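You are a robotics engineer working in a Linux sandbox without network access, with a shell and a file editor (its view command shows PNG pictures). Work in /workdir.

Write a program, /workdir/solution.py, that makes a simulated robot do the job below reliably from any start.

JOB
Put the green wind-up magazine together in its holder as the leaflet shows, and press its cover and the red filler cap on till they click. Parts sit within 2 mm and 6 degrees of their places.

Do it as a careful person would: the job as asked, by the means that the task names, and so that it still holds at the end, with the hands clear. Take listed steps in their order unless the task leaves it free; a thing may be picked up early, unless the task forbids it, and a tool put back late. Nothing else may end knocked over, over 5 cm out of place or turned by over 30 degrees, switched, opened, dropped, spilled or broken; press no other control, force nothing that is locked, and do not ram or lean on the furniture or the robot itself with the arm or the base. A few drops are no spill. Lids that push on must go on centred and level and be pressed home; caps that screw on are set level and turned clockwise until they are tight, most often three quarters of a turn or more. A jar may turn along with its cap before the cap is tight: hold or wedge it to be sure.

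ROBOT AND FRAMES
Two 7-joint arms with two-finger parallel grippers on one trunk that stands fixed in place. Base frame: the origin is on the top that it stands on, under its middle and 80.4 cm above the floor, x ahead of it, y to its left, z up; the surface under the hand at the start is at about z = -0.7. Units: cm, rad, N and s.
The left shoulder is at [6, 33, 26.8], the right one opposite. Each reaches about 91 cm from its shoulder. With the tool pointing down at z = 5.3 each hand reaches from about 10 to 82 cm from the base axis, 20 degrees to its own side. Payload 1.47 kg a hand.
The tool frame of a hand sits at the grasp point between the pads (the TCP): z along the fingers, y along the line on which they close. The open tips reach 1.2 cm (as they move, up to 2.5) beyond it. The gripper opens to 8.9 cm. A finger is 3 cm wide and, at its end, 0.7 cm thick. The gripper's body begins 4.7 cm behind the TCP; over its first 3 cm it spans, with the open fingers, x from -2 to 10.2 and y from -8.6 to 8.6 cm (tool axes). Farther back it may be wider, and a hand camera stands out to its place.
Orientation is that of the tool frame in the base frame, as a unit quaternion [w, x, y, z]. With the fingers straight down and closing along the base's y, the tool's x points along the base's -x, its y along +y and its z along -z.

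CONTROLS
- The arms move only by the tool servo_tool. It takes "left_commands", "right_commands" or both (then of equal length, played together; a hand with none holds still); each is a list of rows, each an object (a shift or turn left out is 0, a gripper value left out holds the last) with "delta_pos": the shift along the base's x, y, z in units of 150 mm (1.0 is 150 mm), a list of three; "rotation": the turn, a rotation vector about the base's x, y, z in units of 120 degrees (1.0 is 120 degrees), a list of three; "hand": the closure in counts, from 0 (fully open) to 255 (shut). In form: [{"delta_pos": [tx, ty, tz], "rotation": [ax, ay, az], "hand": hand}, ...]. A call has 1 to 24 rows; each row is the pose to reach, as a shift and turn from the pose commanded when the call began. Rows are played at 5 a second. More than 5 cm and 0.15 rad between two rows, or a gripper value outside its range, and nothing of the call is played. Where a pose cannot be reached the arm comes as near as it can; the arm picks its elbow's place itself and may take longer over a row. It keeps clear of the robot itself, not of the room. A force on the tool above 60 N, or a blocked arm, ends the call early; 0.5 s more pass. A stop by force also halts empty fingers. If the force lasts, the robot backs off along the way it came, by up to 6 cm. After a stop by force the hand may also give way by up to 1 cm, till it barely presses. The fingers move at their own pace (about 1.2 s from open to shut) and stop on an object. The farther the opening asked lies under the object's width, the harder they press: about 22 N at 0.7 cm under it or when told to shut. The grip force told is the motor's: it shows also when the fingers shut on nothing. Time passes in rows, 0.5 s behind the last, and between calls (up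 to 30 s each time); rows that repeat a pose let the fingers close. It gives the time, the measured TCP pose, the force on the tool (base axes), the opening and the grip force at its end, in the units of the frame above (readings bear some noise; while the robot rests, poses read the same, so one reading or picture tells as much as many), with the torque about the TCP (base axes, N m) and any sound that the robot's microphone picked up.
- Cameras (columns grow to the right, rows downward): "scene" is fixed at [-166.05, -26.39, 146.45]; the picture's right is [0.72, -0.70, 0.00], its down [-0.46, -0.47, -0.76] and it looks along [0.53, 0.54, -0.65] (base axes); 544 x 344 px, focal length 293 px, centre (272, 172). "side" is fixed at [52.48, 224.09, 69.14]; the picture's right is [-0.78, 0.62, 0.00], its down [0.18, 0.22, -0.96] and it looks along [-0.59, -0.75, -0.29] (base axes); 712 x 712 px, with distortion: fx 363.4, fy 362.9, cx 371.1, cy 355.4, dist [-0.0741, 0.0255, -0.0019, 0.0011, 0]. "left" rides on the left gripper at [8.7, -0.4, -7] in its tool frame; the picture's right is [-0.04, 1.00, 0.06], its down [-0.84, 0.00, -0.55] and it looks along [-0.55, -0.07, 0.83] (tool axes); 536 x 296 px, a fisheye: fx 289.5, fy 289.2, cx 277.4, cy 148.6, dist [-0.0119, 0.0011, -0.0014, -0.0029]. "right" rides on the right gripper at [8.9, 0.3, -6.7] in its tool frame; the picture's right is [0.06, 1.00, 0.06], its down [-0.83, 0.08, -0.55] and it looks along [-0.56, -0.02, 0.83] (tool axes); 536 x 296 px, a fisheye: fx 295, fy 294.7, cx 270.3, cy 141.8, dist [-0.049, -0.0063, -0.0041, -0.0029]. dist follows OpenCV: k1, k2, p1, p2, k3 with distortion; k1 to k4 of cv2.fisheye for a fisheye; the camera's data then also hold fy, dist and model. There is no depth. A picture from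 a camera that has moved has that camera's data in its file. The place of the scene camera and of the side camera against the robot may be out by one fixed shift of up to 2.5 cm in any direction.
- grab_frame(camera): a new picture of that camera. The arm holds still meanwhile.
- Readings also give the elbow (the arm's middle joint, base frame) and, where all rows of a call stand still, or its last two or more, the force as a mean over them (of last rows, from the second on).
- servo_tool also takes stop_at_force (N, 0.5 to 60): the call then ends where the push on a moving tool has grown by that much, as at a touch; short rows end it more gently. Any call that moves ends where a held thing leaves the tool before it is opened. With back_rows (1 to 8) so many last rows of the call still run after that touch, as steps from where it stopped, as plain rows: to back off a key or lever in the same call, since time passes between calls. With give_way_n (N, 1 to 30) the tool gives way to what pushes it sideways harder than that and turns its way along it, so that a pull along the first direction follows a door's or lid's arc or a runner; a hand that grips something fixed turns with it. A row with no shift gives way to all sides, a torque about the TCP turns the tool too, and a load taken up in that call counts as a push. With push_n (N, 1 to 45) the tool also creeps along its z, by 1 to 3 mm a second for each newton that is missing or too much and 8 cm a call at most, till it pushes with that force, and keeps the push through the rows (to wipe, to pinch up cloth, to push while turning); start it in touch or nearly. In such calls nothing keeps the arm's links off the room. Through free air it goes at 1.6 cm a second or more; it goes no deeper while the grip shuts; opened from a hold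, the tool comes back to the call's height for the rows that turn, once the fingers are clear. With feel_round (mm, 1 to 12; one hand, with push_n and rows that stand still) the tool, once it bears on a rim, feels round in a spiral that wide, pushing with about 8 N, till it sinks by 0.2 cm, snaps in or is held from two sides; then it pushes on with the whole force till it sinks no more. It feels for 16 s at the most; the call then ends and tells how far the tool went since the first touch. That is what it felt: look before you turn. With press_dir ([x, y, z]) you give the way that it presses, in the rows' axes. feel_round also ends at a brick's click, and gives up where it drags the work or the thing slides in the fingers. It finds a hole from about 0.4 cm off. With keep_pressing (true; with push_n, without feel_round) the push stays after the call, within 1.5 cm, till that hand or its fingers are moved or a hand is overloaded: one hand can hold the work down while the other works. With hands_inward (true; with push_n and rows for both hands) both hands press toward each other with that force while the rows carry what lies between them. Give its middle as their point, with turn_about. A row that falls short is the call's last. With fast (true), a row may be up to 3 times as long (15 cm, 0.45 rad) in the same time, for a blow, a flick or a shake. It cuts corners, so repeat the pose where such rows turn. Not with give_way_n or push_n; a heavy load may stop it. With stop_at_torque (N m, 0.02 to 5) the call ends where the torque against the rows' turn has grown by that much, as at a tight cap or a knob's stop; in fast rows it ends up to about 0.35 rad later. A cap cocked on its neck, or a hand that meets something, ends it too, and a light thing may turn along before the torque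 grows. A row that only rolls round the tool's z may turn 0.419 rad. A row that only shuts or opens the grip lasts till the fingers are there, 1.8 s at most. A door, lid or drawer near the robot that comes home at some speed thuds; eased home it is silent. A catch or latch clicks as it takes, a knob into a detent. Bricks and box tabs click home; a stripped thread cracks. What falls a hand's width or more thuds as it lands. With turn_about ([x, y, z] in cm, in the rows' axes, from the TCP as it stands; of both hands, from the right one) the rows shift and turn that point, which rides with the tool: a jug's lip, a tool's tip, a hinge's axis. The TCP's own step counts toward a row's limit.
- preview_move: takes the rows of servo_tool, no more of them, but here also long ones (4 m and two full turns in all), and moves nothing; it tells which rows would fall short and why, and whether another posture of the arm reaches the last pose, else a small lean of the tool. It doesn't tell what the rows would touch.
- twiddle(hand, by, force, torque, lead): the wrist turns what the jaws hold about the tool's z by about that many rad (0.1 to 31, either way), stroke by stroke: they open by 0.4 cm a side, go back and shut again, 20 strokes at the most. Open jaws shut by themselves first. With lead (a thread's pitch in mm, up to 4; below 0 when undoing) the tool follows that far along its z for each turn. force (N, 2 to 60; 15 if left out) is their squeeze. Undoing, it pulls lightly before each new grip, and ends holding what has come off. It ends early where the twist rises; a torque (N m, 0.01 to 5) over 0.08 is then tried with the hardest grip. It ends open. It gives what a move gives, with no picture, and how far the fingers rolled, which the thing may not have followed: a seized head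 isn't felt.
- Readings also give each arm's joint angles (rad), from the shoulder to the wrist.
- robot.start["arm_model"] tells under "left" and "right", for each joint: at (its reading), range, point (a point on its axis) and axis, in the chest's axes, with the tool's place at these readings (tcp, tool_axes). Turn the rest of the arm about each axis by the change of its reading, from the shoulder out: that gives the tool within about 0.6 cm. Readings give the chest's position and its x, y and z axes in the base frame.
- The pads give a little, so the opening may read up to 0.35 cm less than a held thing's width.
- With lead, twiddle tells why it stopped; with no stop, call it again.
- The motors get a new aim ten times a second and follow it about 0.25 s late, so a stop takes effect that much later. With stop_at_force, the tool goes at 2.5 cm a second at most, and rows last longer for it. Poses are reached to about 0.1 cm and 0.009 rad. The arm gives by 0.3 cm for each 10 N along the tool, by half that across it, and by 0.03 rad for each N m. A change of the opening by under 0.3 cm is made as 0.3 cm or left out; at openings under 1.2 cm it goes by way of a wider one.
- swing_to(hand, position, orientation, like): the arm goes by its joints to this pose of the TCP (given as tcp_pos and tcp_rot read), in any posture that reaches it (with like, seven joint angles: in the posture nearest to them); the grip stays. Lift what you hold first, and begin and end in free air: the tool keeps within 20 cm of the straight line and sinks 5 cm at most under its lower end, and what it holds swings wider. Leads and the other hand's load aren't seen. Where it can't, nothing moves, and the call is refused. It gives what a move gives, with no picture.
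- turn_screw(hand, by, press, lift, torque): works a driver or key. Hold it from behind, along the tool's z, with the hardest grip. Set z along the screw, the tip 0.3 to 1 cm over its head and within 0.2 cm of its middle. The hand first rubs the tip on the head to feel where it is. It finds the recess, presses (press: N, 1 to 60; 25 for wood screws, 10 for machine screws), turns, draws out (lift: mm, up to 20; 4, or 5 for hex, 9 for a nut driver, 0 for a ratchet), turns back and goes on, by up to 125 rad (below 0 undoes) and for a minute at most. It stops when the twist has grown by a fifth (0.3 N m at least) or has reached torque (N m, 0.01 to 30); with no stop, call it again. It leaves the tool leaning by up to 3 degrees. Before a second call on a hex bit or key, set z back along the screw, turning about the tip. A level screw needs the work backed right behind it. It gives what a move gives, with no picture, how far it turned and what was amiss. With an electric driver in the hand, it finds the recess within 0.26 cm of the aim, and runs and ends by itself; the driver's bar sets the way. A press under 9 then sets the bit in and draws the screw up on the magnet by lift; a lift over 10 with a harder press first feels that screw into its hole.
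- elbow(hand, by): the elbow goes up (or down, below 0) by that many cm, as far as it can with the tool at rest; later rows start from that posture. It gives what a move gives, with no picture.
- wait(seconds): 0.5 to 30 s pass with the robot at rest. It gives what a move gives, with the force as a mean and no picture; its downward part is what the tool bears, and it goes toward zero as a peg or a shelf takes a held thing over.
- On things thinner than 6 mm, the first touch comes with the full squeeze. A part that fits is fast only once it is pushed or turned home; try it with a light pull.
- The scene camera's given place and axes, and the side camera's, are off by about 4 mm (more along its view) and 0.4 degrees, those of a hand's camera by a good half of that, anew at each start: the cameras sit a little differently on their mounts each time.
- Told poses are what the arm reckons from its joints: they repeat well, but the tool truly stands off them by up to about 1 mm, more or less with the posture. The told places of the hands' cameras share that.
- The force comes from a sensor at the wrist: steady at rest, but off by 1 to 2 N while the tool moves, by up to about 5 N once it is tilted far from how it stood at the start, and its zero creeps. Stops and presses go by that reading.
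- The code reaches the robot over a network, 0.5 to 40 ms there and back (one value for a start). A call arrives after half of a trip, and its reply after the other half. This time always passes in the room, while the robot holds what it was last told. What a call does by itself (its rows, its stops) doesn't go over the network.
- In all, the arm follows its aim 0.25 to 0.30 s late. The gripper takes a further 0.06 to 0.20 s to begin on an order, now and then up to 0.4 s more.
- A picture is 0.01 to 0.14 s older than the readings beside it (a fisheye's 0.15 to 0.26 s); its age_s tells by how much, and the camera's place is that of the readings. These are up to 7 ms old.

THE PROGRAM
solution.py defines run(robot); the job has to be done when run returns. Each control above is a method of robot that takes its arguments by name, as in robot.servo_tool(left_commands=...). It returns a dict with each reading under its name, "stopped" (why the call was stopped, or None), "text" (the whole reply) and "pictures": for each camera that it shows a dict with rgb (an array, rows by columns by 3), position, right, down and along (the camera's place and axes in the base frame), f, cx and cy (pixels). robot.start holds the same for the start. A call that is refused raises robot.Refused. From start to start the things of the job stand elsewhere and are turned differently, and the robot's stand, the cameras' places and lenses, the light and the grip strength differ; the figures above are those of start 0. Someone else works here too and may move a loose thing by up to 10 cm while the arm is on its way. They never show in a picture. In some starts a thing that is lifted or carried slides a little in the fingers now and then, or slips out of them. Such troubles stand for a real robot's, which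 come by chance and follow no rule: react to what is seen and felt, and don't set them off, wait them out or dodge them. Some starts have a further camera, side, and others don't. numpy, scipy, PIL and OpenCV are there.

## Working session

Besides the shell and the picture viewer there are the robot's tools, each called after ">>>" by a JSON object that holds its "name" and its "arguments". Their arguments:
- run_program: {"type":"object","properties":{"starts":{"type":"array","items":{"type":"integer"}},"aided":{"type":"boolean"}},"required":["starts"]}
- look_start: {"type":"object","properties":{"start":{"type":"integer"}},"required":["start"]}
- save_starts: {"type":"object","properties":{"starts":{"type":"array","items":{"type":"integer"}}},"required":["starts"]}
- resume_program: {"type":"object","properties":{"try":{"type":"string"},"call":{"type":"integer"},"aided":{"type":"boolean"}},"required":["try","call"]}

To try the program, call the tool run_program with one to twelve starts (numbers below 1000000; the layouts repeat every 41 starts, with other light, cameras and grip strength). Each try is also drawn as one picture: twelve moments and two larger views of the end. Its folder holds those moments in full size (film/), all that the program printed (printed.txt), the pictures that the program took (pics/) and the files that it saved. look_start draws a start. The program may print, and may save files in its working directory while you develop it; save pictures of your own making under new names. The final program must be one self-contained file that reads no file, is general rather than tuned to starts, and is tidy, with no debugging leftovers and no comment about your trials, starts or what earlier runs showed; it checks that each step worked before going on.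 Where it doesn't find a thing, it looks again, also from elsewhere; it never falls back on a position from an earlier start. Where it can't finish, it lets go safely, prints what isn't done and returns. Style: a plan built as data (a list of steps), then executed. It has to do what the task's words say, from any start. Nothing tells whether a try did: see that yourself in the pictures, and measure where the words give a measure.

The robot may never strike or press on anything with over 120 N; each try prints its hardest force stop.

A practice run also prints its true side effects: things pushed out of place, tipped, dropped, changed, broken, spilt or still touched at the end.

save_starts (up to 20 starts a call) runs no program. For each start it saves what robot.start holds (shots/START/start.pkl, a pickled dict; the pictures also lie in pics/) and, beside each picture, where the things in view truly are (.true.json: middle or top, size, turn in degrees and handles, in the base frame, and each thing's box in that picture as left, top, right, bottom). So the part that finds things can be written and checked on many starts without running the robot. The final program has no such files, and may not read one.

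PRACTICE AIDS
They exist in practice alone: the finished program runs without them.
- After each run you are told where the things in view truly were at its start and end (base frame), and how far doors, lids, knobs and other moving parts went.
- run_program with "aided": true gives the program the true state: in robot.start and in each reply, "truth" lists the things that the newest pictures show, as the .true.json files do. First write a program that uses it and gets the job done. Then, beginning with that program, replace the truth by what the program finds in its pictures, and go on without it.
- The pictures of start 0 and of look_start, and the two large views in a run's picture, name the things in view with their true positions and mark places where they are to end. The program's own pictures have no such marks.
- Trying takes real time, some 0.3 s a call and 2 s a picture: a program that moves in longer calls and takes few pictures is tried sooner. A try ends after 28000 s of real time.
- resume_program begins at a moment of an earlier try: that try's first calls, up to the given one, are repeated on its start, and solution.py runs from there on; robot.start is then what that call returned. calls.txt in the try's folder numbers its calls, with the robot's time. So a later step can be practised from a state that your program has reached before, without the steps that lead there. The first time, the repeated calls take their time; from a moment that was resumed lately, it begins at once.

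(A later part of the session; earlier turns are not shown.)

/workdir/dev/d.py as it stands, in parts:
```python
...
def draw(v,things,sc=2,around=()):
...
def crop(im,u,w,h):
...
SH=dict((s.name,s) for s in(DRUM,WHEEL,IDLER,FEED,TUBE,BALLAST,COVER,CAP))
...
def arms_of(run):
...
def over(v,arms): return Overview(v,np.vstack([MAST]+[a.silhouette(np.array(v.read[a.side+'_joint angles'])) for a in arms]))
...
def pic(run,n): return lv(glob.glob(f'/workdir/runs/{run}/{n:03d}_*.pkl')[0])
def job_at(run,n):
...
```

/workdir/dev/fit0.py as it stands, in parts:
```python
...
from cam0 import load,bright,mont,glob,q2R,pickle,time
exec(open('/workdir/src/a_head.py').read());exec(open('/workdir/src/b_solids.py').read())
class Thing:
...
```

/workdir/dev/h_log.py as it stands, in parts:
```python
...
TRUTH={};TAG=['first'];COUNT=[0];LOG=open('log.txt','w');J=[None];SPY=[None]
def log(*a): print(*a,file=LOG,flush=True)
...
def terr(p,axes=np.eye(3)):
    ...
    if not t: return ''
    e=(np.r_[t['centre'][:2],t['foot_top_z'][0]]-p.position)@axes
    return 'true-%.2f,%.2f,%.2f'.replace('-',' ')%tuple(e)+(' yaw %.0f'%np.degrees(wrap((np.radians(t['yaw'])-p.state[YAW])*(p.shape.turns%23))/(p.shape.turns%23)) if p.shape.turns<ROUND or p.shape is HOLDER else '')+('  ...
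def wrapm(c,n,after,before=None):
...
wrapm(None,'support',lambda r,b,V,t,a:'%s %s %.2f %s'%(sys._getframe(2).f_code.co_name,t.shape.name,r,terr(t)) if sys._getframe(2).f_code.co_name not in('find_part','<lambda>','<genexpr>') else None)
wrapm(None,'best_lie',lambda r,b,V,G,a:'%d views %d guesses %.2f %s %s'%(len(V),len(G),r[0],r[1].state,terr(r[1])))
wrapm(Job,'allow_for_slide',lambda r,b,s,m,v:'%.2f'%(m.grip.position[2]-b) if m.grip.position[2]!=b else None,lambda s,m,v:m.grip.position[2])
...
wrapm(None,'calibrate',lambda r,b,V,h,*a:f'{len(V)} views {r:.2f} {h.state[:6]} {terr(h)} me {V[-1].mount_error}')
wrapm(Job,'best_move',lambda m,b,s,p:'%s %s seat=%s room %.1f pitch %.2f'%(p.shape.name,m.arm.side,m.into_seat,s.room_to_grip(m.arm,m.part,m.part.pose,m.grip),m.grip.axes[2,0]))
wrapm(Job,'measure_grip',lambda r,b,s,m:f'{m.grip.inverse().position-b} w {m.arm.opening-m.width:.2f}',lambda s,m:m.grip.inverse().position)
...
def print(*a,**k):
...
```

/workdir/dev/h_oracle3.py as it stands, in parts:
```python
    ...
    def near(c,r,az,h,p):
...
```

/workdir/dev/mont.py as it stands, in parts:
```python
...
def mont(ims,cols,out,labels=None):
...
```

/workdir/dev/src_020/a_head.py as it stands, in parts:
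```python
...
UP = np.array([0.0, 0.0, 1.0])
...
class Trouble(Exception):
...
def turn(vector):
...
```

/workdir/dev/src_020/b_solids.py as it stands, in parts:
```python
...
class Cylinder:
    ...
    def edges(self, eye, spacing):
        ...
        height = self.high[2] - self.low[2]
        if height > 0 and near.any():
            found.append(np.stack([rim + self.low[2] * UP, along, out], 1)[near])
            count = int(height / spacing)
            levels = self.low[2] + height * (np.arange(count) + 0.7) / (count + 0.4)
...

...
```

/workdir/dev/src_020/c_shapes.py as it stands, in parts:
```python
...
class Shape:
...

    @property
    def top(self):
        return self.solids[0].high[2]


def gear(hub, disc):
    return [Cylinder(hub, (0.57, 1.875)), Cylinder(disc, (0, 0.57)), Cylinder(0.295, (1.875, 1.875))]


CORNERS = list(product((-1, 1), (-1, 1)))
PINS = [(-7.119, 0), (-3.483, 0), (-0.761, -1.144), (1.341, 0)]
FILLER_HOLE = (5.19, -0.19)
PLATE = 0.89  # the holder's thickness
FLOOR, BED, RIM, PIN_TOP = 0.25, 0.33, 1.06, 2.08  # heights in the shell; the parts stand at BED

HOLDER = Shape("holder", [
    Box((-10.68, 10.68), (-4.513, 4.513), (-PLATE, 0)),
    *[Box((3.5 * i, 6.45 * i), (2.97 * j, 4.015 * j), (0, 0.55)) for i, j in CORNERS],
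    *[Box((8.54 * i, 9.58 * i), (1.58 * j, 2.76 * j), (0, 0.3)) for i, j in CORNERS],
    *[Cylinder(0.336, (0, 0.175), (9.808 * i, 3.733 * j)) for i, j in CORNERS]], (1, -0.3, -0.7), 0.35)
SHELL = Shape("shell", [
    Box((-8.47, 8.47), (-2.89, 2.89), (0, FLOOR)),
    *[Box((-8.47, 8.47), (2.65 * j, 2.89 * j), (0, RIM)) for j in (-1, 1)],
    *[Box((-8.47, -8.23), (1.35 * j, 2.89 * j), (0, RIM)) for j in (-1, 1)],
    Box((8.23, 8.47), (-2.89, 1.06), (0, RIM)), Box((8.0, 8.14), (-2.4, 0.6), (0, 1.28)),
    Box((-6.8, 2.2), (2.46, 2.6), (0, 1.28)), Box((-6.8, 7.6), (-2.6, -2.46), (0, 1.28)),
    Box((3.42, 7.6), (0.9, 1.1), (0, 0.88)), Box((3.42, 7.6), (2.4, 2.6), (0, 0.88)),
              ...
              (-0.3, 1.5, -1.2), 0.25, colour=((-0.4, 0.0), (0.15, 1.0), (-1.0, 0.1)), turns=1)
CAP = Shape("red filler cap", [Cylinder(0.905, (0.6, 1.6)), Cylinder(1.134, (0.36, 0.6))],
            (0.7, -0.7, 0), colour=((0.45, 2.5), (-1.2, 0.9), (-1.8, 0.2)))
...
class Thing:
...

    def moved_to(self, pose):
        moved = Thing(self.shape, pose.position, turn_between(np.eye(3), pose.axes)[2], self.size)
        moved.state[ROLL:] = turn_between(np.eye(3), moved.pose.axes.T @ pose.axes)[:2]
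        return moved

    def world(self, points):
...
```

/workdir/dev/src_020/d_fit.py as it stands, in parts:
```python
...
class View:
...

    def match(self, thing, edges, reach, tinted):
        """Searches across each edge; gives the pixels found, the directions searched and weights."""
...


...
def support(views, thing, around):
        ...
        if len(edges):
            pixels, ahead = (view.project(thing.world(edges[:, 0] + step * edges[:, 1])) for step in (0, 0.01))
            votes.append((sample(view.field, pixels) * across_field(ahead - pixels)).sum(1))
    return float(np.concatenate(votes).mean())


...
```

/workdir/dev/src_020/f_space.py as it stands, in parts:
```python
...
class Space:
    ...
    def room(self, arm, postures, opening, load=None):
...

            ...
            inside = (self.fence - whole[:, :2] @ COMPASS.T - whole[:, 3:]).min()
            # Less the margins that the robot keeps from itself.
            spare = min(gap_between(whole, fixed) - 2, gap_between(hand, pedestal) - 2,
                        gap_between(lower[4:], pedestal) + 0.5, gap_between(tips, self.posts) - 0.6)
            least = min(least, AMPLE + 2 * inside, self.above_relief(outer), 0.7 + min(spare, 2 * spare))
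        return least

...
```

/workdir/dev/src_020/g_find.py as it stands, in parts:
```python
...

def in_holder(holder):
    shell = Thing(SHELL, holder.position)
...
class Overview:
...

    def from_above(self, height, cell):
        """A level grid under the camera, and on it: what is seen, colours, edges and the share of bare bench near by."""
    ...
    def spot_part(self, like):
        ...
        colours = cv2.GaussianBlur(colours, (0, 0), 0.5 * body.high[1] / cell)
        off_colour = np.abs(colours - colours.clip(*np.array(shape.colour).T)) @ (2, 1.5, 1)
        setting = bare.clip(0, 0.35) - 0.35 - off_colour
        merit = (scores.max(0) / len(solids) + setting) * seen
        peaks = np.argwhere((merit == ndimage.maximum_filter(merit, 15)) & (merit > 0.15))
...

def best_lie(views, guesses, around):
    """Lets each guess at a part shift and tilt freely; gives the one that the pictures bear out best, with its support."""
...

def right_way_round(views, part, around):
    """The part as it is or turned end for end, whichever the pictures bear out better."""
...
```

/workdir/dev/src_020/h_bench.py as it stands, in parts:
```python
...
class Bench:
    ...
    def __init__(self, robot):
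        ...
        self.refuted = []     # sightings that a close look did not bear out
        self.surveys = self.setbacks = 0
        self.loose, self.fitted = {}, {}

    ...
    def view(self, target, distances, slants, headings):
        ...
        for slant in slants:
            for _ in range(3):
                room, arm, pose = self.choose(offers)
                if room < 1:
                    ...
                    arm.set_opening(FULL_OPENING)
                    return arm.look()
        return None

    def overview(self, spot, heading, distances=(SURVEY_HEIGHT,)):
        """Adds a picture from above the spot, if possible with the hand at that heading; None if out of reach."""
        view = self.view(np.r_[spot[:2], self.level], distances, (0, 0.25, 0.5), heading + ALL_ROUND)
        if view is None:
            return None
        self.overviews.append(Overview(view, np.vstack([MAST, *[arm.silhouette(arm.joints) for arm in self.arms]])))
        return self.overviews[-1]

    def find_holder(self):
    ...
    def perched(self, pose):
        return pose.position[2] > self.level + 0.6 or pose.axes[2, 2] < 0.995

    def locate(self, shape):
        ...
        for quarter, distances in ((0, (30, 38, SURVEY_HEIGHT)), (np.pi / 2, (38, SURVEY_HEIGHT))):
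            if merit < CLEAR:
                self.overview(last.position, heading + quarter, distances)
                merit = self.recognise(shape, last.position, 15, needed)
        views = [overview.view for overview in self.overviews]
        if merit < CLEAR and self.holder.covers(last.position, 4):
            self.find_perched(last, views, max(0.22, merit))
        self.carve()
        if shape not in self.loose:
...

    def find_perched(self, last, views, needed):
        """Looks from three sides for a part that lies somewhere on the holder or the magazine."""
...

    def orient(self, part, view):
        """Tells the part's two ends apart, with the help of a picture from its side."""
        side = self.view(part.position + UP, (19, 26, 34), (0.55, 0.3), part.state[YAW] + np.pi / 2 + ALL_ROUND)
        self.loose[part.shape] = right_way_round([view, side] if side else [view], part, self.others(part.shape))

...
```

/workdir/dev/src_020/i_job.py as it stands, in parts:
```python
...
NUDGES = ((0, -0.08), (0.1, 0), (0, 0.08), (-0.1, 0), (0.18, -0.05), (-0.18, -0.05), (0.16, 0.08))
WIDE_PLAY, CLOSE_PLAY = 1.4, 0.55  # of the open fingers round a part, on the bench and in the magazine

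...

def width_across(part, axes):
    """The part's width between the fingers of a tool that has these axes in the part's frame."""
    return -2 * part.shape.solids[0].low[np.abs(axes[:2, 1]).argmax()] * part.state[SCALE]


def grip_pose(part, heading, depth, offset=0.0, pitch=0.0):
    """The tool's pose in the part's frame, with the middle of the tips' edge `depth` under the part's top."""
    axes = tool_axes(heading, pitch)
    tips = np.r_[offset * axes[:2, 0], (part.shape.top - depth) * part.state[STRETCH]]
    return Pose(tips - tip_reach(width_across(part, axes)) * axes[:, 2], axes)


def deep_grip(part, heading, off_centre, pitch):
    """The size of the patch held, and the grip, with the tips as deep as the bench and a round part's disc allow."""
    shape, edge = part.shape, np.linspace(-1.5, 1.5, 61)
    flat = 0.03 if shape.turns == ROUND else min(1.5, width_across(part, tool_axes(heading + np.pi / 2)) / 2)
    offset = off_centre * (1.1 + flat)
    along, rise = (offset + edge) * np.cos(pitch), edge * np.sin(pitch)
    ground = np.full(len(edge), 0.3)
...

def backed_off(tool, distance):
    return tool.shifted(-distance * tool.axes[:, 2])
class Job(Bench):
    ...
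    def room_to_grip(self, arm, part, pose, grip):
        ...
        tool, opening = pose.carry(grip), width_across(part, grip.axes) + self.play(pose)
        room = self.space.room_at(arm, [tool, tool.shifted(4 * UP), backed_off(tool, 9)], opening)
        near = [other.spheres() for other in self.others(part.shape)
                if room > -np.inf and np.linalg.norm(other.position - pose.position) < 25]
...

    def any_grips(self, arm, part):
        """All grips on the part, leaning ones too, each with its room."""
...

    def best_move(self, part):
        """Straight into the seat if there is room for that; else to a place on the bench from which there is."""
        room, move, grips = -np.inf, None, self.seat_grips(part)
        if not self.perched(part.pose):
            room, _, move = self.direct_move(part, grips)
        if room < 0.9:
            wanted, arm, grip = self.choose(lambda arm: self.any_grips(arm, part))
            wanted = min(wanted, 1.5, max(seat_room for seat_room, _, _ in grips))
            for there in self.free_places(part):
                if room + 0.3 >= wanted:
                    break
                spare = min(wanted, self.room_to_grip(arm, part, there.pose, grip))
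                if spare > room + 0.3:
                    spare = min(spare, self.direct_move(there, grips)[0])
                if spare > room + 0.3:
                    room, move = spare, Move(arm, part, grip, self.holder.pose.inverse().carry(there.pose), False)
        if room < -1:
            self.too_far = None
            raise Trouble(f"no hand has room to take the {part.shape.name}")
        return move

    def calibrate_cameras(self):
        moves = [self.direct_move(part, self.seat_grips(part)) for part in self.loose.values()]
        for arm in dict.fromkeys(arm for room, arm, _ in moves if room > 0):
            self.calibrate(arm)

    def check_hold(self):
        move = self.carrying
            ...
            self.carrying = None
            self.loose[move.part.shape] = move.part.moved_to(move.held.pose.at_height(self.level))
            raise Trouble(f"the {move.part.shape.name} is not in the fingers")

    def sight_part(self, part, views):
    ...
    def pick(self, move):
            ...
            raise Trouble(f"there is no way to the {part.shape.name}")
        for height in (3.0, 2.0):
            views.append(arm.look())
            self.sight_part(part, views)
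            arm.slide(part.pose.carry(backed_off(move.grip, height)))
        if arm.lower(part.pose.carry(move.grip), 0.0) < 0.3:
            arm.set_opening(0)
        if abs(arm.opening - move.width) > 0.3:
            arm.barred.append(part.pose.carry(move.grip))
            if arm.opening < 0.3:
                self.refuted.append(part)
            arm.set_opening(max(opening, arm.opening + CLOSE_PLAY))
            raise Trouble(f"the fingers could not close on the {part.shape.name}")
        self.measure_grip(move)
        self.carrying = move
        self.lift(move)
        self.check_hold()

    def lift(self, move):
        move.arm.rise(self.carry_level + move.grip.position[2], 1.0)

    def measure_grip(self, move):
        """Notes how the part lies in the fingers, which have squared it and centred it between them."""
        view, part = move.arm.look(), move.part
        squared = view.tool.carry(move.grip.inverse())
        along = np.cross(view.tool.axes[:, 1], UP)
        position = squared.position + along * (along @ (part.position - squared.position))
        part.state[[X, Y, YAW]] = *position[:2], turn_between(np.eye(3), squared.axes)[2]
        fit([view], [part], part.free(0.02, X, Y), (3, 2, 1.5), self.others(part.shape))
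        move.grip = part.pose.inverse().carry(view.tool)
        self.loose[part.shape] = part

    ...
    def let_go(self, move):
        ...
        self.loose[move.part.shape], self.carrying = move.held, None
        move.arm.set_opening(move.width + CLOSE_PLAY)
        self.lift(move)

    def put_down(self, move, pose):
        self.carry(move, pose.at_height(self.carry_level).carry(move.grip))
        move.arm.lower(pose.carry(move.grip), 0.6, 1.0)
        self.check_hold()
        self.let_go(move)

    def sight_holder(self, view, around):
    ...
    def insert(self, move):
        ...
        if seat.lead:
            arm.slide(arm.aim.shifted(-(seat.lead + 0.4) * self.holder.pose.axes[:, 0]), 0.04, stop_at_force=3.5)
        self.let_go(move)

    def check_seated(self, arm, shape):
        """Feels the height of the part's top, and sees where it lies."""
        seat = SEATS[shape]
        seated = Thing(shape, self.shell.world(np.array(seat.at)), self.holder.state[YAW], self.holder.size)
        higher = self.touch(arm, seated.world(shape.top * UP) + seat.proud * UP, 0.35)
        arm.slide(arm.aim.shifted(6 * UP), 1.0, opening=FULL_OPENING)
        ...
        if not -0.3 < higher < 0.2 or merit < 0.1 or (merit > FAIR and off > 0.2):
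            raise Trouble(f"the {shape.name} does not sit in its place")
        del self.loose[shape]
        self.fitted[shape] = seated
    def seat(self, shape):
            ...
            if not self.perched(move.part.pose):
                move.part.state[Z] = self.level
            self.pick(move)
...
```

```bash
cd /workdir && python - <<'E'
import sys;sys.path.insert(0,'dev')
from sub import sub
sub('src/b_solids.py','''        if height > 0 and near.any():
            found.append(np.stack([rim + self.low[2] * UP, along, out], 1)[near])
''','''        if height > 0:
            found.append(np.stack([rim + self.low[2] * UP, along, out], 1)[near | (eye[2] < self.low[2])])
        if height > 0 and near.any():
''')
sub('src/c_shapes.py','''        return self.solids[0].high[2]

''','''        return self.solids[0].high[2]

    @property
    def tilts(self):
        """The turns about its x axis in which it can lie."""
        body = self.solids[0]
        if self.turns == ROUND:
            disc = self.solids[1]
            return 0, np.pi / 2 + np.arctan2(disc.radius - body.radius, self.top - disc.high[2]), np.pi
        return (0,) if body.high[1] > self.top else np.pi / 2 * np.arange(4 // self.turns)

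''',"Cylinder(disc, (0, 0.57)), Cylinder(0.295, (1.875, 1.875))]","Cylinder(disc, (0, 0.57)), *[Cylinder(0.295, (z, z)) for z in (0, 1.875)]]",
"Cylinder(1.134, (0.36, 0.6))],","Cylinder(1.134, (0.36, 0.6)), Cylinder(0.78, (0, 0))],",
'''    def moved_to(self, pose):
        moved = Thing(self.shape, pose.position, turn_between(np.eye(3), pose.axes)[2], self.size)
        moved.state[ROLL:] = turn_between(np.eye(3), moved.pose.axes.T @ pose.axes)[:2]
        return moved
''','''    @property
    def middle(self):
        return self.world(self.shape.top / 2 * UP)

    @property
    def tilt(self):
        return abs(wrap(np.hypot(*self.state[ROLL:])))

    @property
    def toppled(self):
        return self.tilt > 0.6

    def moved_to(self, pose):
        _, _, z, w = Rotation.from_matrix(pose.axes).as_quat()
        moved = Thing(self.shape, pose.position, wrap(2 * np.arctan2(z, w)), self.size)
        moved.state[ROLL:] = turn_between(np.eye(3), moved.pose.axes.T @ pose.axes)[:2]
        return moved

    def resting(self, point, axes):
        """With these axes, its middle over the point and its underside at the point's height."""
        turned = self.moved_to(Pose(np.zeros(3), axes))
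        return self.moved_to(Pose(point - np.r_[turned.middle[:2], turned.underside()], axes))

    def underside(self):
        return self.world(self.edges(self.position - 500 * UP)[:, 0])[:, 2].min(initial=self.state[Z])
''')
sub('src/g_find.py',('def best_lie(','def right_way_round'),'''def lies_among(views, like, middles):
    """The part in each of its lies and headings, at that of the close-set middles which suits it best; each with a score."""
    shape, centre = like.shape, middles.mean(0)
    fields = [cv2.GaussianBlur(view.field * view.open[..., None], (0, 0), 1.2) for view in views]
    shifts = [view.project(middles) - view.project(centre) for view in views]
    headings = np.linspace(0, 2 * np.pi, int(8 + 6 * shape.solids[0].high[0]), endpoint=False)
    for tilt, heading in product(shape.tilts, headings):
        if shape.turns == ROUND and heading and not tilt % np.pi:
            continue
        part = like.moved_to(Pose(centre, turn(heading * UP) @ turn([tilt, 0, 0])))
        part.state[:3] += centre - part.middle
        scores = 0
        for view, field, shift in zip(views, fields, shifts):
            edges = part.edges(view.eye, 3 * shape.spacing)
            pixels, across = view.trace(part, edges[~part.hides(part.world(edges[:, 0]), view.eye)])
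            scores += np.tensordot(sample(field, pixels + shift[:, None]), across) / len(pixels)
        part.state[:3] += middles[scores.argmax()] - centre
        yield scores.max(), tilt, part


def best_lie(overviews, like, middles, around):
    """The part as the pictures bear it out best, lying in any way with its middle near one of these; with its support."""
    views, guesses = [overview.view for overview in overviews], []
    off = np.median([off_colour(overview.colours_at(middles), like.shape) for overview in overviews], axis=0)
    middles = middles[(off < 0.25) & ~np.any([other.hides(middles, views[0].eye, 0.4) for other in around], axis=0)]
    tiles = middles[:, :2] // 6
    for tile in np.unique(tiles, axis=0):
        guesses += lies_among(views, like, middles[(tiles == tile).all(1)])
    guesses.sort(key=lambda guess: -guess[0])
    parts = [part for lie in like.shape.tilts for _, _, part in [guess for guess in guesses if guess[1] == lie][:5]]
    for part in parts:
        unknowns = part.free(0.3, X, Y, Z) + part.free(0.2, ROLL, NOD) + part.free(0.2, YAW) * (part.shape.turns < ROUND)
        fit(views, [part], unknowns, (6, 5, 4, 3, 2, 1.5), around)
    return max(((support(views, part, around) - 0.03 * part.toppled, part) for part in parts),
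               key=lambda entry: entry[0], default=(0.0, like))


''','''def in_holder(''','''def off_colour(colours, shape):
    return np.abs(colours - colours.clip(*np.array(shape.colour).T)) @ (2, 1.5, 1)


def in_holder(''','''        off_colour = np.abs(colours - colours.clip(*np.array(shape.colour).T)) @ (2, 1.5, 1)
        setting = bare.clip(0, 0.35) - 0.35 - off_colour
''','''        setting = bare.clip(0, 0.35) - 0.35 - off_colour(colours, shape)
''','''    def from_above(self''','''    def colours_at(self, points):
        """Log red/green, green/blue and brightness, less those of the bench."""
        return np.log(sample(cv2.blur(self.view.image, (5, 5)), self.view.project(points)) + 0.03) @ OPPONENTS - self.colour

    def from_above(self''')
sub('src/d_fit.py','''            pixels, ahead = (view.project(thing.world(edges[:, 0] + step * edges[:, 1])) for step in (0, 0.01))
            votes.append((sample(view.field, pixels) * across_field(ahead - pixels)).sum(1))
''','''            pixels, across = view.trace(thing, edges)
            votes.append((sample(view.field, pixels) * across).sum(1))
''','''    def match(self''','''    def trace(self, thing, edges):
        """The pixels of the edges, and what the edge field should read there."""
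        pixels, ahead = (self.project(thing.world(edges[:, 0] + step * edges[:, 1])) for step in (0, 0.01))
        return pixels, across_field(ahead - pixels)

    def match(self''')
sub('src/h_bench.py','''        self.surveys = self.setbacks = 0
''','''        self.upset = set()    # shapes that may have toppled
        self.surveys = self.setbacks = 0
''','''        view = self.view(np.r_[spot[:2], self.level], distances, (0, 0.25, 0.5), heading + ALL_ROUND)
        if view is None:
            return None
        self.overviews.append(Overview(view, np.vstack([MAST, *[arm.silhouette(arm.joints) for arm in self.arms]])))
        return self.overviews[-1]
''','''        overview = self.view(np.r_[spot[:2], self.level], distances, (0, 0.25, 0.5), heading + ALL_ROUND)
        if overview:
            self.overviews.append(overview)
        return overview
''','''                    return arm.look()
        return None
''','''                    return Overview(arm.look(), np.vstack([MAST, *[each.silhouette(each.joints) for each in self.arms]]))
        return None
''','''            if merit < CLEAR:
                self.overview(''','''            if merit < CLEAR or shape in self.upset:
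                self.overview(''','''        if merit < CLEAR and self.holder.covers(last.position, 4):
            self.find_perched(last, views, max(0.22, merit))
''','''        if views and (shape in self.upset or merit < FAIR or (merit < CLEAR and self.holder.covers(last.position, 4))):
            self.examine(self.loose[shape] if merit > CLEAR else last, max(0.25, merit - 0.15))
''',('    def find_perched(','    def orient('),'''    def examine(self, last, needed):
        """Looks from three sides for a part that may have toppled, or may lie on the holder or in the magazine."""
        middles = np.vstack([ground_grid(last.position, 11, 0.3, self.level + height).reshape(-1, 3)
                             for height in np.arange(0.6, 5, 0.35)])
        over_holder = np.all(abs(self.holder.local(middles)[:, :2]) < HOLDER.solids[0].high[:2], axis=1)
        middles, around = middles[over_holder | (middles[:, 2] < self.level + 1.9)], self.others(last.shape)
        target = best_lie(self.overviews, last, middles, around)[1].middle
        sides = [self.view(target, (20, 27), (0.5, 0.25), self.holder.state[YAW] + side + ALL_ROUND[[0, 2, 3, 6, 7]])
                 for side in (1.2, 3.3, 5.1)]
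        merit, part = best_lie([*self.overviews, *filter(None, sides)], last, middles, around)
        if merit > needed:
            self.loose[last.shape] = part

''',"[view, side] if side else [view]","[view, side.view] if side else [view]")
sub('src/f_space.py','''            # Less the margins that the robot keeps from itself.
            spare = min(gap_between(whole, fixed) - 2, gap_between(hand, pedestal) - 2,
                        gap_between(lower[4:], pedestal) + 0.5, gap_between(tips, self.posts) - 0.6)
''','''            # Less the margins that the robot keeps from itself, and more once it has turned moves down.
            spare = min(gap_between(whole, fixed) - 2 - 0.2 * len(arm.barred[:4]), gap_between(hand, pedestal) - 2,
                        gap_between(lower[4:], pedestal) + 0.5, gap_between(tips, self.posts) - 0.6)
''')
sub('src/c_shapes.py',"FLOOR, BED, RIM, PIN_TOP = 0.25, 0.33, 1.06, 2.08","FLOOR, BED, RIM, LIP, PIN_TOP = 0.25, 0.33, 1.06, 1.28, 2.08")
s=open('src/c_shapes.py').read().replace("(0, 1.28)","(0, LIP)");open('src/c_shapes.py','w').write(s)
sub('src/i_job.py','''WIDE_PLAY, CLOSE''','''# Leans of the hand that takes a toppled part, the turns that it can make from there, and the most room that each counts for.
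RIGHTINGS = ((0.95, 1.57, np.inf), (0.65, 1.57, 2.0), (0.35, 1.3, 1.2), (0.01, 0.95, 0.9), (-0.4, 0.5, 0.6))
WIDE_PLAY, CLOSE''',('''    @property
    def width(self):''','''    @property
    def held'''),'''    def __post_init__(self):
        self.width = width_across(self.part, self.grip.axes)

''',('def width_across(','def grip_pose'),'''def width_across(part, axes):
    """The part's width between the fingers of a tool that has these axes in the part's frame; a toppled one's at its disc."""
    way = np.abs(axes[:2, 1]).argmax()
    return -2 * min(solid.low[way] for solid in part.shape.solids[:1 + part.toppled]) * part.state[SCALE]


def hang(part, grip, tool):
    """How far the held part or a finger tip hangs under the TCP of the tool."""
    tips = tool.world(tip_reach(width_across(part, grip.axes)) * UP)[2] - 1.5 * abs(tool.axes[2, 0])
    return tool.position[2] - min(tips, part.moved_to(tool.carry(grip.inverse())).underside())


def hand_height(tool):
    """The height of the lowest point of the gripper's body and camera."""
    return (hand_spheres(tool, 0) @ (0, 0, 1, -1)).min()


''','''def backed_off(''','''def righting_grips(part):
    """Grips on a toppled part, across a level axis about which the hand can then turn it toward its next better lie.

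    Each comes with its worth, and with the part's pose over a place on the bench after that turn.
    """
    shape, axes = part.shape, part.pose.axes
    way, held = np.cross(axes[:, 2], UP), shape.solids[:2][-1]
    if shape.turns < ROUND:
        hinges = np.outer((1, -1), axes[:, int(abs(axes[2, 0]) > 0.7)])
    else:
        hinges = COMPASS[::6] @ axes[:, :2].T if part.tilt > 2.9 else [unit(way)]
    needed = part.tilt - max(tilt for tilt in shape.tilts if tilt < part.tilt - 0.5)
    centre = part.world((held.low + held.high) / 2 * UP)
    for (lean, swing, worth), clear, hinge, side in product(RIGHTINGS, (0.2, 0.6), hinges, (1, -1)):
        down = turn(-lean * hinge) @ unit(hinge[2] * hinge - UP)
        width = np.cross(side * hinge, down)
        offset = min((centre[2] - part.underside() - clear + 0.4 * down[2]) / abs(width[2]) - 1.5, 0.6)
        if hinge @ way < -0.25 or offset < -1.4:
            continue
        tool = Pose(centre - offset * np.sign(width[2]) * width, np.c_[width, side * hinge, down])
        grip = part.pose.inverse().carry(tool)
        grip = backed_off(grip, tip_reach(width_across(part, grip.axes)) - 0.4)
        tool = Pose(np.zeros(3), turn(min(swing, needed) * hinge) @ axes).carry(grip)
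        tool = tool.at_height(hang(part, grip, tool))
        if hand_height(tool) > 0.5:
            yield worth + 0.2 - clear, grip, tool.carry(grip.inverse())


def backed_off(''','''        room = self.space.room_at(arm, [tool, tool.shifted(4 * UP), backed_off(tool, 9)], opening)
''','''        if hand_height(tool) < self.level + 0.4:
            return -np.inf
        room = self.space.room_at(arm, [tool, tool.shifted(4 * UP), backed_off(tool, 9)], opening)
''',('    def any_grips(','    def calibrate_cameras'),'''    def best_move(self, part):
        """Straight into the seat if there is room for that; else to a place on the bench from which there is."""
        def offers(arm):
            for worth, grip, lie in righting_grips(part) if part.toppled else any_grips(part):
                yield min(worth, self.room_to_grip(arm, part, part.pose, grip)), (grip, lie)

        room, move, grips = -np.inf, None, self.seat_grips(part.moved_to(self.holder.pose))
        if not self.perched(part.pose):
            room, _, move = self.direct_move(part, grips)
        if room < 0.9:
            wanted, arm, choice = self.choose(offers)
            wanted = min(wanted, 1.5, max(seat_room for seat_room, _, _ in grips))
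            for there in self.free_places(part):
                if room + 0.3 >= wanted:
                    break
                grip, goal = choice[0], there.pose.carry(choice[1])
                spare = min(wanted, self.room_to_grip(arm, part, goal, grip))
                if spare > room + 0.3:
                    spare = min(spare, self.direct_move(there, grips)[0])
                if spare > room + 0.3:
                    room, move = spare, Move(arm, part, grip, self.holder.pose.inverse().carry(goal), False)
        if room < -1:
            self.too_far = None
            raise Trouble(f"no hand has room to take the {part.shape.name}")
        return move

''','''def righting_grips(''','''def any_grips(part):
    """All grips on an upright part, leaning ones too. Each comes with its worth, and the part's pose on a place on the bench."""
    headings = {ROUND: 24, 2: 4, 1: 2 if part.shape is COVER else 4}[part.shape.turns]
    headings, upright = 2 * np.pi * np.arange(headings) / headings, Pose(np.zeros(3), np.eye(3))
    for pitch, off_centre, heading in product((0, 0.25, -0.25, -0.5, 0.5, 0.75), (0, 0.5, -0.5, 1, -1), headings):
        patch, grip = deep_grip(part, heading, off_centre, pitch)
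        if patch > 0.3:
            yield 4 * patch, grip, upright
    for offset, heading in product((0, 0.55, -0.55), headings):
        yield np.inf, grip_pose(part, heading, SEATS[part.shape].depth, offset), upright


def righting_grips(''','''            self.loose[move.part.shape] = move.part.moved_to(move.held.pose.at_height(self.level))
''','''            self.loose[move.part.shape] = move.part.moved_to(move.held.pose.at_height(self.level))
            self.upset.add(move.part.shape)
''',('''        for height in (3.0, 2.0):''','''    def measure_grip('''),'''        for height in (3.0, 2.0):
            views.append(arm.look())
            self.sight_part(part, views)
            if not arm.slide(part.pose.carry(backed_off(move.grip, height)), 0.5, stop_at_force=6):
                arm.barred.append(part.pose.carry(move.grip))
                arm.slide(views[0].tool)
                raise Trouble(f"the hand could not get down to the {part.shape.name}")
        if arm.lower(part.pose.carry(move.grip), 0.0) < 0.3:
            arm.set_opening(0)
        body = part.shape.solids[0]
        least = (body.high - body.low)[np.abs(move.grip.axes[:2, 1]).argmax()] * part.state[SCALE]
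        if not least - 0.3 < arm.opening < move.width + 0.3:
            arm.barred.append(part.pose.carry(move.grip))
            self.upset.add(part.shape)
            if arm.opening < 0.3:
                self.refuted.append(part)
            arm.set_opening(max(opening, arm.opening + CLOSE_PLAY))
            raise Trouble(f"the fingers could not close on the {part.shape.name}")
        if move.into_seat:
            self.measure_grip(move)
        if not part.toppled:
            self.upset.discard(part.shape)
        self.carrying, move.width = move, arm.opening + 0.05
        self.lift(move)
        self.check_hold()

    def lift(self, move):
        move.arm.rise(self.carry_level + hang(move.part, move.grip, move.arm.aim), 1.0)

''','''        move.arm.set_opening(move.width + CLOSE_PLAY)
''','''        move.arm.set_opening(move.width + self.play(move.held.pose))
''','''        self.carry(move, pose.at_height(self.carry_level).carry(move.grip))
        move.arm.lower(pose.carry(move.grip), 0.6, 1.0)
        self.check_hold()
        self.let_go(move)
''','''        tool = pose.carry(move.grip)
        self.carry(move, tool.at_height(self.carry_level + hang(move.part, move.grip, tool)))
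        move.arm.lower(tool, 0.6, 1.0)
        self.check_hold()
        self.let_go(move)
        self.loose[move.part.shape].merit = float(not move.part.toppled)
''','''stop_at_force=3.5)
        self.let_go(move)
''','''stop_at_force=3.5)
        if shape.turns == ROUND:
            # Finger tips that open under the shell's lips would wedge between them.
            tips = tip_spheres(arm.aim, move.width) @ (0, 0, 1, -1)
            if tips.min() < self.shell.world((LIP + 0.15) * UP)[2]:
                arm.slide(arm.aim.shifted(0.2 * UP))
        self.let_go(move)
''','''            raise Trouble(f"the {shape.name} does not sit in its place")
''','''            self.upset.add(shape)
            raise Trouble(f"the {shape.name} does not sit in its place")
''','''        for _ in range(3):
            move = self.best_move''','''        for _ in range(5):
            move = self.best_move''')
sub('src/c_shapes.py',('    def resting(','    def underside'),'')
E
cat dev/sub.py; cat dev/build.sh; grep -n "self.view(" src/*.py | cut -c1-120
```

```text
def sub(f,*pairs):
    f='/workdir/'+f;s=open(f).read()
    for a,b in zip(pairs[::2],pairs[1::2]):
        if isinstance(a,tuple): i=s.index(a[0]);j=s.index(a[1],i) if a[1] else len(s);s=s[:i]+b+s[j:]
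        else: assert s.count(a)==1,(f,a,s.count(a));s=s.replace(a,b)
    open(f,'w').write(s)
#!/bin/bash
# usage: dev/build.sh [dev hook files...]
cd /workdir
python - "$@" <<'P'
import sys,glob
parts=[open(f).read().rstrip()+'\n' for f in sorted(glob.glob('src/*.py'))+sys.argv[1:]]
open('solution.py','w').write('\n\n'.join(parts))
open('dev/sol.py','w').write('\n\n'.join(parts[:len(glob.glob('src/*.py'))]))
P
python -m py_compile solution.py && wc -l solution.py
src/h_bench.py:112:        overview = self.view(np.r_[spot[:2], self.level], distances, (0, 0.25, 0.5), heading + ALL_RO
src/h_bench.py:231:        sides = [self.view(target, (20, 27), (0.5, 0.25), self.holder.state[YAW] + side + ALL_ROUND[[
src/h_bench.py:239:        side = self.view(part.position + UP, (19, 26, 34), (0.55, 0.3), part.state[YAW] + np.pi / 2 +
```

```bash
cd /workdir && python - <<'E'
import sys;sys.path.insert(0,'dev')
from sub import sub
sub('src/i_job.py','''        if shape.turns == ROUND:
            # Finger tips that open under the shell's lips would wedge between them.
            tips = tip_spheres(arm.aim, move.width) @ (0, 0, 1, -1)
            if tips.min() < self.shell.world((LIP + 0.15) * UP)[2]:
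                arm.slide(arm.aim.shifted(0.2 * UP))
''','''        if seat.at[:2] in PINS:
            arm.slide(arm.aim.shifted(0.2 * UP))  # or the tips would wedge between the shell's lips as they open
''',"move.part.state[Z] = self.level","move.part.state[[Z, ROLL, NOD]] = self.level, 0, 0")
sub('src/h_bench.py',"self.level + 0.6 or","self.level + 0.3 or")
sub('dev/h_log.py',"""wrapm(None,'best_lie',lambda r,b,V,G,a:'%d views %d guesses %.2f %s %s'%(len(V),len(G),r[0],r[1].state,terr(r[1])))""",
"""wrapm(None,'best_lie',lambda r,b,V,l,M,a:'%dv %.2f tilt %.0f z %.1f %s'%(len(V),r[0],np.degrees(r[1].tilt),r[1].underside()-J[0].level,terr(r[1])))""",
"e=(np.r_[t['centre'][:2],t['foot_top_z'][0]]-p.position)@axes","e=(np.r_[t['centre'][:2],t['foot_top_z'][0]]-p.position if p.tilt<.1 and t['tilt']<6 else t['centre']-p.middle)@axes",
"pitch %.2f'%(p.shape.name","pitch %.2f %s'%(p.shape.name","m.grip.axes[2,0]))","m.part.pose.carry(m.grip).axes[2,0],'RIGHTING'*int(p.toppled)))")
E
dev/build.sh dev/h_log.py; cat > dev/t37.py <<'E'
"""t37.py RUN name n n n : best_lie on those pictures"""
from d import *
def test(run,key,ns,show=True):
    A=arms_of(run);V=[pic(run,n) for n in ns];O=[over(v,A) for v in V];v=V[-1];name=[k for k in SH if key in k][0];h=v.things['holder'];level=h.world(-PLATE*UP)[2];T=v.T[name]
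    last=Thing(SH[name],np.array(T['centre'])+[2,-3,0],0,h.size);around=[t for k,t in v.things.items() if k!=name]
    M=np.vstack([ground_grid(last.position,11,.3,level+z).reshape(-1,3) for z in np.arange(.6,5,.35)]);M=M[np.all(abs(h.local(M)[:,:2])<HOLDER.solids[0].high[:2],axis=1)|(M[:,2]<level+1.9)]
    for k in sorted({min(2,len(O)),len(O)}):
        t=time.process_time();m,p=best_lie(O[:k],last,M,around);print(run,key,k,'%.2f'%m,'tilt %.0f/%d'%(np.degrees(p.tilt),T['tilt']),T['centre']-p.middle,'%.0fs'%(time.process_time()-t))
    return [crop(draw(w,[p],3,around),w.project(np.array(T['centre']))*3,220,200) for w in V[-3:]]
if __name__=='__main__':
    ims=[]
    for a in sys.argv[1:]:
        a=a.split(',');ims+=test(a[0],a[1],range(int(a[2]),int(a[3])+1))
    mont(ims,6,'/workdir/dev/c.png',['']*len(ims))
E
dev/ev 020_start135 'pic 037' 'no hand' 12; dev/ev 019_start99 'tube is not in the f' 'PRINT.*sit' 14
cd dev; export OMP_NUM_THREADS=1 OPENBLAS_NUM_THREADS=1; python t37.py 019_start95,wheel,39,43 020_start135,drum,37,41 020_start141,cap,85,86
```

```text
1900 solution.py
p37;find_part drum [0.17] true -0.48,0.19,-0.91 TILT 102;p38;find_part drum [0.16] true -0.48,0.19,-0.91 TILT 102;p39;p40;p41;best_lie 5 views 16 guesses 0.17 [27.798 34.808 1.326 0. 0.993 0.95 -0.276 0.154] true 0.00,0.79,-2.53 TILT 102;PRINT the drum was not found.; #235 preview SHORT the arm would meet the other arm; short by 3.; #237 preview SHORT the arm would meet the other arm; short by 1.;p42;
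PRINT the tube is not in the fingers.;w 0.0 23.4 ;p124;find_part tube [0.50] true -0.08,-0.09,-0.01 yaw -3 TILT 180;p125;merit tube 0.59 true 0.00,-0.03,-0.01 yaw 0 TILT 180;merit tube 0.62 true -0.10,0.06,0.01 yaw 0 TILT 180;merit tube 0.61 true 0.08,-0.00,-0.01 yaw -180 TILT 180;merit tube 0.56 true -0.04,0.08,0.01 yaw -180 TILT 180;best_move tube left seat=True room 3.1 pitch 0.00;p126;sight_part tube 0.73 true 0.06,-0.03,-0.02 yaw -0 TILT 180;p127;sight_part tube 0.67 true 0.08,-0.02,-0.02 yaw -0 TILT 180;
019_start95 wheel 2 0.54 tilt 146/125 [ 0.21 -0.76  0.74] 1s
019_start95 wheel 5 0.50 tilt 163/125 [ 5.96 -1.66 -1.38] 3s
020_start135 drum 2 0.45 tilt 95/102 [ 2.29 -3.17 -0.03] 2s
020_start135 drum 5 0.38 tilt 106/102 [-10.14   0.19   0.33] 5s
020_start141 cap 2 0.55 tilt 4/101 [-0.06  0.05  0.45] 1s
```

View /workdir/dev/c.png

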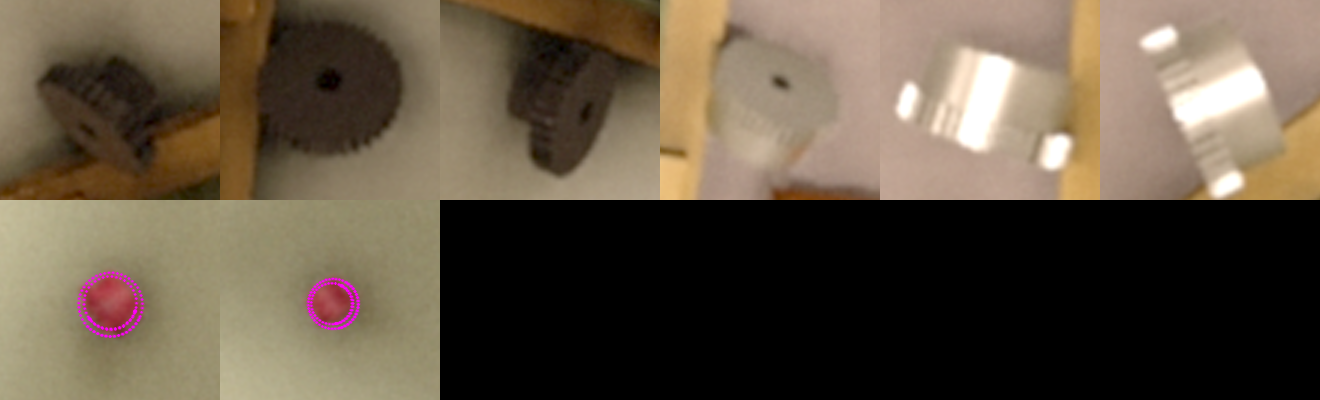

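```bash
cd /workdir/dev && cat > t38.py <<'E'
import t37;from d import *
_f=sol.fit;_l=sol.lies_among;S={}
def lies(views,like,M):
    c=np.array(views[-1].T[like.shape.name]['centre']);d=np.linalg.norm(M-c,axis=1).min()
    if d<1: print('  tile',len(M),'nearest %.2f'%d)
    for s,t,p in _l(views,like,M): S[id(p)]=s/len(views);yield s,t,p
def fit(V,P,u,r,around):
    p=P[0];c=np.array(V[-1].T[p.shape.name]['centre']);a='  %.2f d%.1f t%3.0f'%(S[id(p)],np.linalg.norm(c-p.middle),np.degrees(p.tilt));_f(V,P,u,r,around)
    print(a,'-> d%.1f t%3.0f %.2f vis %.2f'%(np.linalg.norm(c-p.middle),np.degrees(p.tilt),support(V,p,around),sum(len(v.visible_edges(p,around)) for v in V)/sum(len(v.visible_edges(p,())) for v in V))) if len(V)>2 else 0
sol.fit=fit;sol.lies_among=lies
a=sys.argv[1].split(',');t37.test(a[0],a[1],range(int(a[2]),int(a[3])+1))
E
python t38.py 019_start95,wheel,39,43;python t38.py 020_start135,drum,37,41
```

```text
  tile 800 nearest 0.34
019_start95 wheel 2 0.54 tilt 146/125 [ 0.21 -0.76  0.74] 1s
  tile 531 nearest 0.17
  0.30 d6.5 t  0 -> d6.5 t  2 0.20 vis 0.45
  0.19 d0.2 t  0 -> d0.3 t  3 0.24 vis 0.98
  0.07 d3.9 t  0 -> d3.8 t  6 0.04 vis 0.91
  0.06 d16.8 t  0 -> d16.8 t  1 0.01 vis 1.00
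  0.06 d9.4 t  0 -> d9.2 t 18 0.13 vis 0.71
  0.25 d6.9 t124 -> d6.8 t142 0.42 vis 0.68
  0.24 d6.8 t124 -> d6.8 t130 0.39 vis 0.70
  0.23 d0.2 t124 -> d0.1 t125 0.47 vis 1.00
  0.23 d6.9 t124 -> d6.7 t138 0.37 vis 0.73
  0.20 d6.8 t124 -> d6.7 t133 0.40 vis 0.70
  0.28 d6.3 t180 -> d6.3 t163 0.53 vis 0.80
  0.17 d0.2 t180 -> d0.7 t170 0.35 vis 0.99
  0.09 d16.1 t180 -> d16.1 t180 0.01 vis 1.00
  0.09 d7.2 t180 -> d7.2 t166 0.06 vis 0.92
  0.08 d13.1 t180 -> d13.6 t168 0.24 vis 0.95
019_start95 wheel 5 0.50 tilt 163/125 [ 5.96 -1.66 -1.38] 3s
  tile 1501 nearest 0.11
  tile 1259 nearest 0.40
020_start135 drum 2 0.45 tilt 95/102 [ 2.29 -3.17 -0.03] 2s
  tile 1442 nearest 0.11
  tile 1227 nearest 0.50
  0.20 d0.4 t  0 -> d0.5 t  6 0.21 vis 1.00
  0.15 d5.4 t  0 -> d5.2 t 12 0.12 vis 0.86
  0.14 d8.4 t  0 -> d8.3 t 12 0.15 vis 1.00
  0.14 d1.3 t  0 -> d1.5 t 11 0.14 vis 0.87
  0.13 d8.8 t  0 -> d9.0 t 14 0.10 vis 0.88
  0.31 d9.0 t102 -> d9.1 t100 0.28 vis 1.00
  0.30 d10.1 t102 -> d10.1 t106 0.39 vis 0.90
  0.30 d10.5 t102 -> d10.3 t103 0.39 vis 0.95
  0.29 d10.7 t102 -> d10.9 t105 0.37 vis 0.71
  0.29 d10.2 t102 -> d10.1 t106 0.41 vis 0.86
  0.20 d0.4 t180 -> d0.6 t178 0.20 vis 1.00
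  0.16 d7.3 t180 -> d7.3 t179 0.15 vis 1.00
  0.14 d8.6 t180 -> d8.7 t174 0.16 vis 0.99
  0.13 d5.4 t180 -> d5.3 t177 0.17 vis 0.84
  0.13 d13.1 t180 -> d13.1 t177 0.10 vis 0.83
020_start135 drum 5 0.38 tilt 106/102 [-10.14   0.19   0.33] 6s
```

```bash
cd /workdir && cat > dev/h_drop.py <<'E'
RNG=[None];DROPPED=set();HELP=True;P_DROP=1.0
_line_up=Job.line_up
def line_up(s,move):
    sh,arm=move.part.shape,move.arm
    if RNG[0] is None: RNG[0]=np.random.default_rng(int(abs(s.holder.state[:3].sum())*1e4))
    R=RNG[0]
    if sh in DROPPED or R.random()>P_DROP: DROPPED.add(sh);return _line_up(s,move)
    DROPPED.add(sh);tool=s.holder.pose.carry(move.goal).at_height(s.carry_level).carry(move.grip)
    for k in range(60):
        if k%20==0: bench=R.random()<.6 and sh is not COVER
        if bench:
            P=[t.position for t in s.free_places(move.part,[0])];p=P[R.integers(len(P))]
            spin=turn(tool.axes[:,1 if sh.turns==ROUND or sh is BALLAST else 0]*R.choice([-1,1])*R.uniform(1.0,1.35))
            pose=Pose(np.r_[p[:2],s.level+7.5],spin@tool.axes)
            if sh.turns==ROUND: pose=pose.turned(R.uniform(-1.5,1.5))
        else: pose=Pose(np.r_[s.holder.world(R.uniform(-1,1,3)*(10,5.2,0))[:2],tool.position[2]],tool.axes)
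        if s.space.room_at(arm,[pose],arm.opening,NO_LOAD)>1.5 and hand_height(pose)>s.level+3.5: break
    else: return _line_up(s,move)
    s.carry(move,pose);log('DROP',sh.name,'bench' if bench else 'holder');arm.set_opening(move.width+1.2);arm.rest();arm.rise(arm.aim.position[2]+2);arm.set_opening(0);s.check_hold()
Job.line_up=line_up
_best_lie=best_lie
def best_lie(O,like,M,around):
    return _best_lie(O,like,M[np.linalg.norm(M-TRUTH[like.shape.name]['centre'],axis=1)<1.5] if HELP else M,around)
_co=carry_out
def carry_out(job,step,robot):
    step.tries=min(step.tries,5)
    if step.what.startswith('press') and step.arguments[0] not in job.fitted: return True
    ok=_co(job,step,robot)
    if not ok: log('GAVE UP',step.what)
    return ok or bool(step.arguments)
def print(*a,**k): log('PRINT',*a)
E
dev/build.sh dev/h_log.py dev/h_drop.py; cd dev; cat > t39.py <<'E'
"""dry run of righting"""
from d import *
j=job_at('020_start133',17);h=j.holder
for sh in(WHEEL,IDLER,TUBE,BALLAST,CAP):
  for tilt in sh.tilts[1:]:
    out=[]
    for hd in(0,1.5,3,4.5):
        p=j.loose[sh];p=p.moved_to(Pose(p.position,turn(hd*UP)@turn([tilt,0,0])));p.state[Z]+=j.level-p.underside();t=time.process_time()
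        try: m=j.best_move(p)
        except Trouble as e: out.append('none');continue
        g=p.moved_to(h.pose.carry(m.goal));a,b=p.pose.carry(m.grip),g.pose.carry(m.grip)
        out.append('%s %.0f>%.0f tilt %.0f drop %.1f tip %.2f w%.1f %.0fs'%(m.arm.side[0],*np.degrees(np.arcsin([a.axes[2,0],b.axes[2,0]])),np.degrees(g.tilt),g.underside()-j.level,a.world(tip_reach(m.width)*UP)[2]-1.5*abs(a.axes[2,0])-j.level,m.width,time.process_time()-t))
    print(sh.name[-5:],round(np.degrees(tilt)),' | '.join(out))
E
sed -i 's/j.carve(\[t for t in j.loose.values() if t.shape.name in v.T and np.hypot(\*(t.position-v.T\[t.shape.name\]\[.centre.\])\[:2\])<2\])/[setattr(t,"merit",1.) for t in j.loose.values()];j.carve()/' d.py; python t39.py
```

```text
1933 solution.py
wheel 124 none | none | none | none
wheel 180 none | none | none | none
 gear 103 none | none | none | none
 gear 180 none | none | none | none
 tube 90 r 54>-36 tilt 0 drop 1.2 tip 0.20 w6.3 1s | l -20>54 tilt 16 drop 1.7 tip 0.20 w6.3 0s | l -37>53 tilt 0 drop 1.7 tip 0.20 w6.3 0s | r 23>52 tilt 61 drop -0.0 tip 0.20 w6.3 1s
 tube 180 r 54>-36 tilt 90 drop 1.2 tip 0.60 w6.3 1s | l -37>53 tilt 90 drop 1.7 tip 0.60 w6.3 1s | r 54>-36 tilt 90 drop 0.9 tip 0.20 w6.3 1s | l -37>53 tilt 90 drop 1.7 tip 0.60 w6.3 1s
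 tube 270 l -37>53 tilt 0 drop 1.7 tip 0.20 w6.3 0s | none | r 54>-36 tilt 0 drop 1.2 tip 0.20 w6.3 1s | r -20>54 tilt 16 drop 1.7 tip 0.20 w6.3 1s
eight 90 l -20>54 tilt 16 drop 0.1 tip 0.20 w4.1 0s | r 54>-36 tilt 0 drop 0.8 tip 0.60 w4.1 0s | r -37>53 tilt 0 drop 1.3 tip 0.60 w4.1 0s | r -1>54 tilt 36 drop 0.0 tip 0.75 w4.1 0s
r cap 103 none | none | none | none
r cap 180 none | none | none | none
```

```bash
cd /workdir/dev && python - <<'E'
from d import *
j=job_at('020_start133',17);h=j.holder
p=j.loose[WHEEL];p=p.moved_to(Pose(p.position,turn([WHEEL.tilts[1],0,0])));p.state[Z]+=j.level-p.underside();print(p.state,p.tilt)
for w,g,l in righting_grips(p): print(w,hand_height(p.pose.carry(g))-j.level,[j.room_to_grip(a,p,p.pose,g) for a in j.arms])
print([g[0] for g in j.seat_grips(p.moved_to(h.pose))],WHEEL.tilts)
E
```

```text
[33.54 28.64  1.46  0.    1.08  1.    2.16  0.  ] 2.1587989303424644
inf -2.294727385484757 [-inf, -inf]
inf 1.938568082301579 [np.float64(2.048198482095489), np.float64(2.0487117071120577)]
inf -1.8947273854847575 [-inf, -inf]
inf 2.3385680823015784 [np.float64(2.448104897733402), np.float64(2.4487172307746485)]
2.0 1.393019221923132 [np.float64(1.3869732988535306), np.float64(1.3934263405078084)]
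1.6 1.7930192219231342 [np.float64(1.7890623920054773), np.float64(1.793428071448722)]
1.2 3.0707438131141487 [np.float64(3.2470286433784192), np.float64(3.249835309491629)]
0.7999999999999999 3.0707438131141487 [np.float64(3.2470286433784192), np.float64(3.249835309491629)]
0.9000000000000001 3.4876977576263597 [np.float64(3.6759282742287223), np.float64(3.674173914676384)]
0.5000000000000001 3.4876977576263597 [np.float64(3.6759282742287223), np.float64(3.674173914676384)]
0.6000000000000001 2.9771702006684775 [-inf, np.float64(3.1688377240800385)]
0.20000000000000007 3.0552486683361844 [-inf, np.float64(3.2464930735706687)]
[np.float64(4.438574418961052), np.float64(4.438560183266285), np.float64(1.2940730206481053), np.float64(1.2818832089314636)] (0, np.float64(2.158798930342464), 3.141592653589793)
```

```bash
cd /workdir/dev && python - <<'E'
from d import *
j=job_at('020_start133',17);h=j.holder
p=j.loose[WHEEL];p=p.moved_to(Pose(p.position,turn([WHEEL.tilts[1],0,0])));p.state[Z]+=j.level-p.underside()
w,g,l=list(righting_grips(p))[1];G=j.seat_grips(p.moved_to(h.pose))
for t in islice(j.free_places(p),4): print(t.state,j.room_to_grip(j.arms[0],p,t.pose.carry(l),g),j.direct_move(t,G)[0])
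print(j.best_move(p).goal)
E
```

```text
Traceback (most recent call last):
  File "<stdin>", line 6, in <module>
  File "/workdir/dev/sol.py", line 1565, in best_move
    raise Trouble(f"no hand has room to take the {part.shape.name}")
sol.Trouble: no hand has room to take the winding wheel
```

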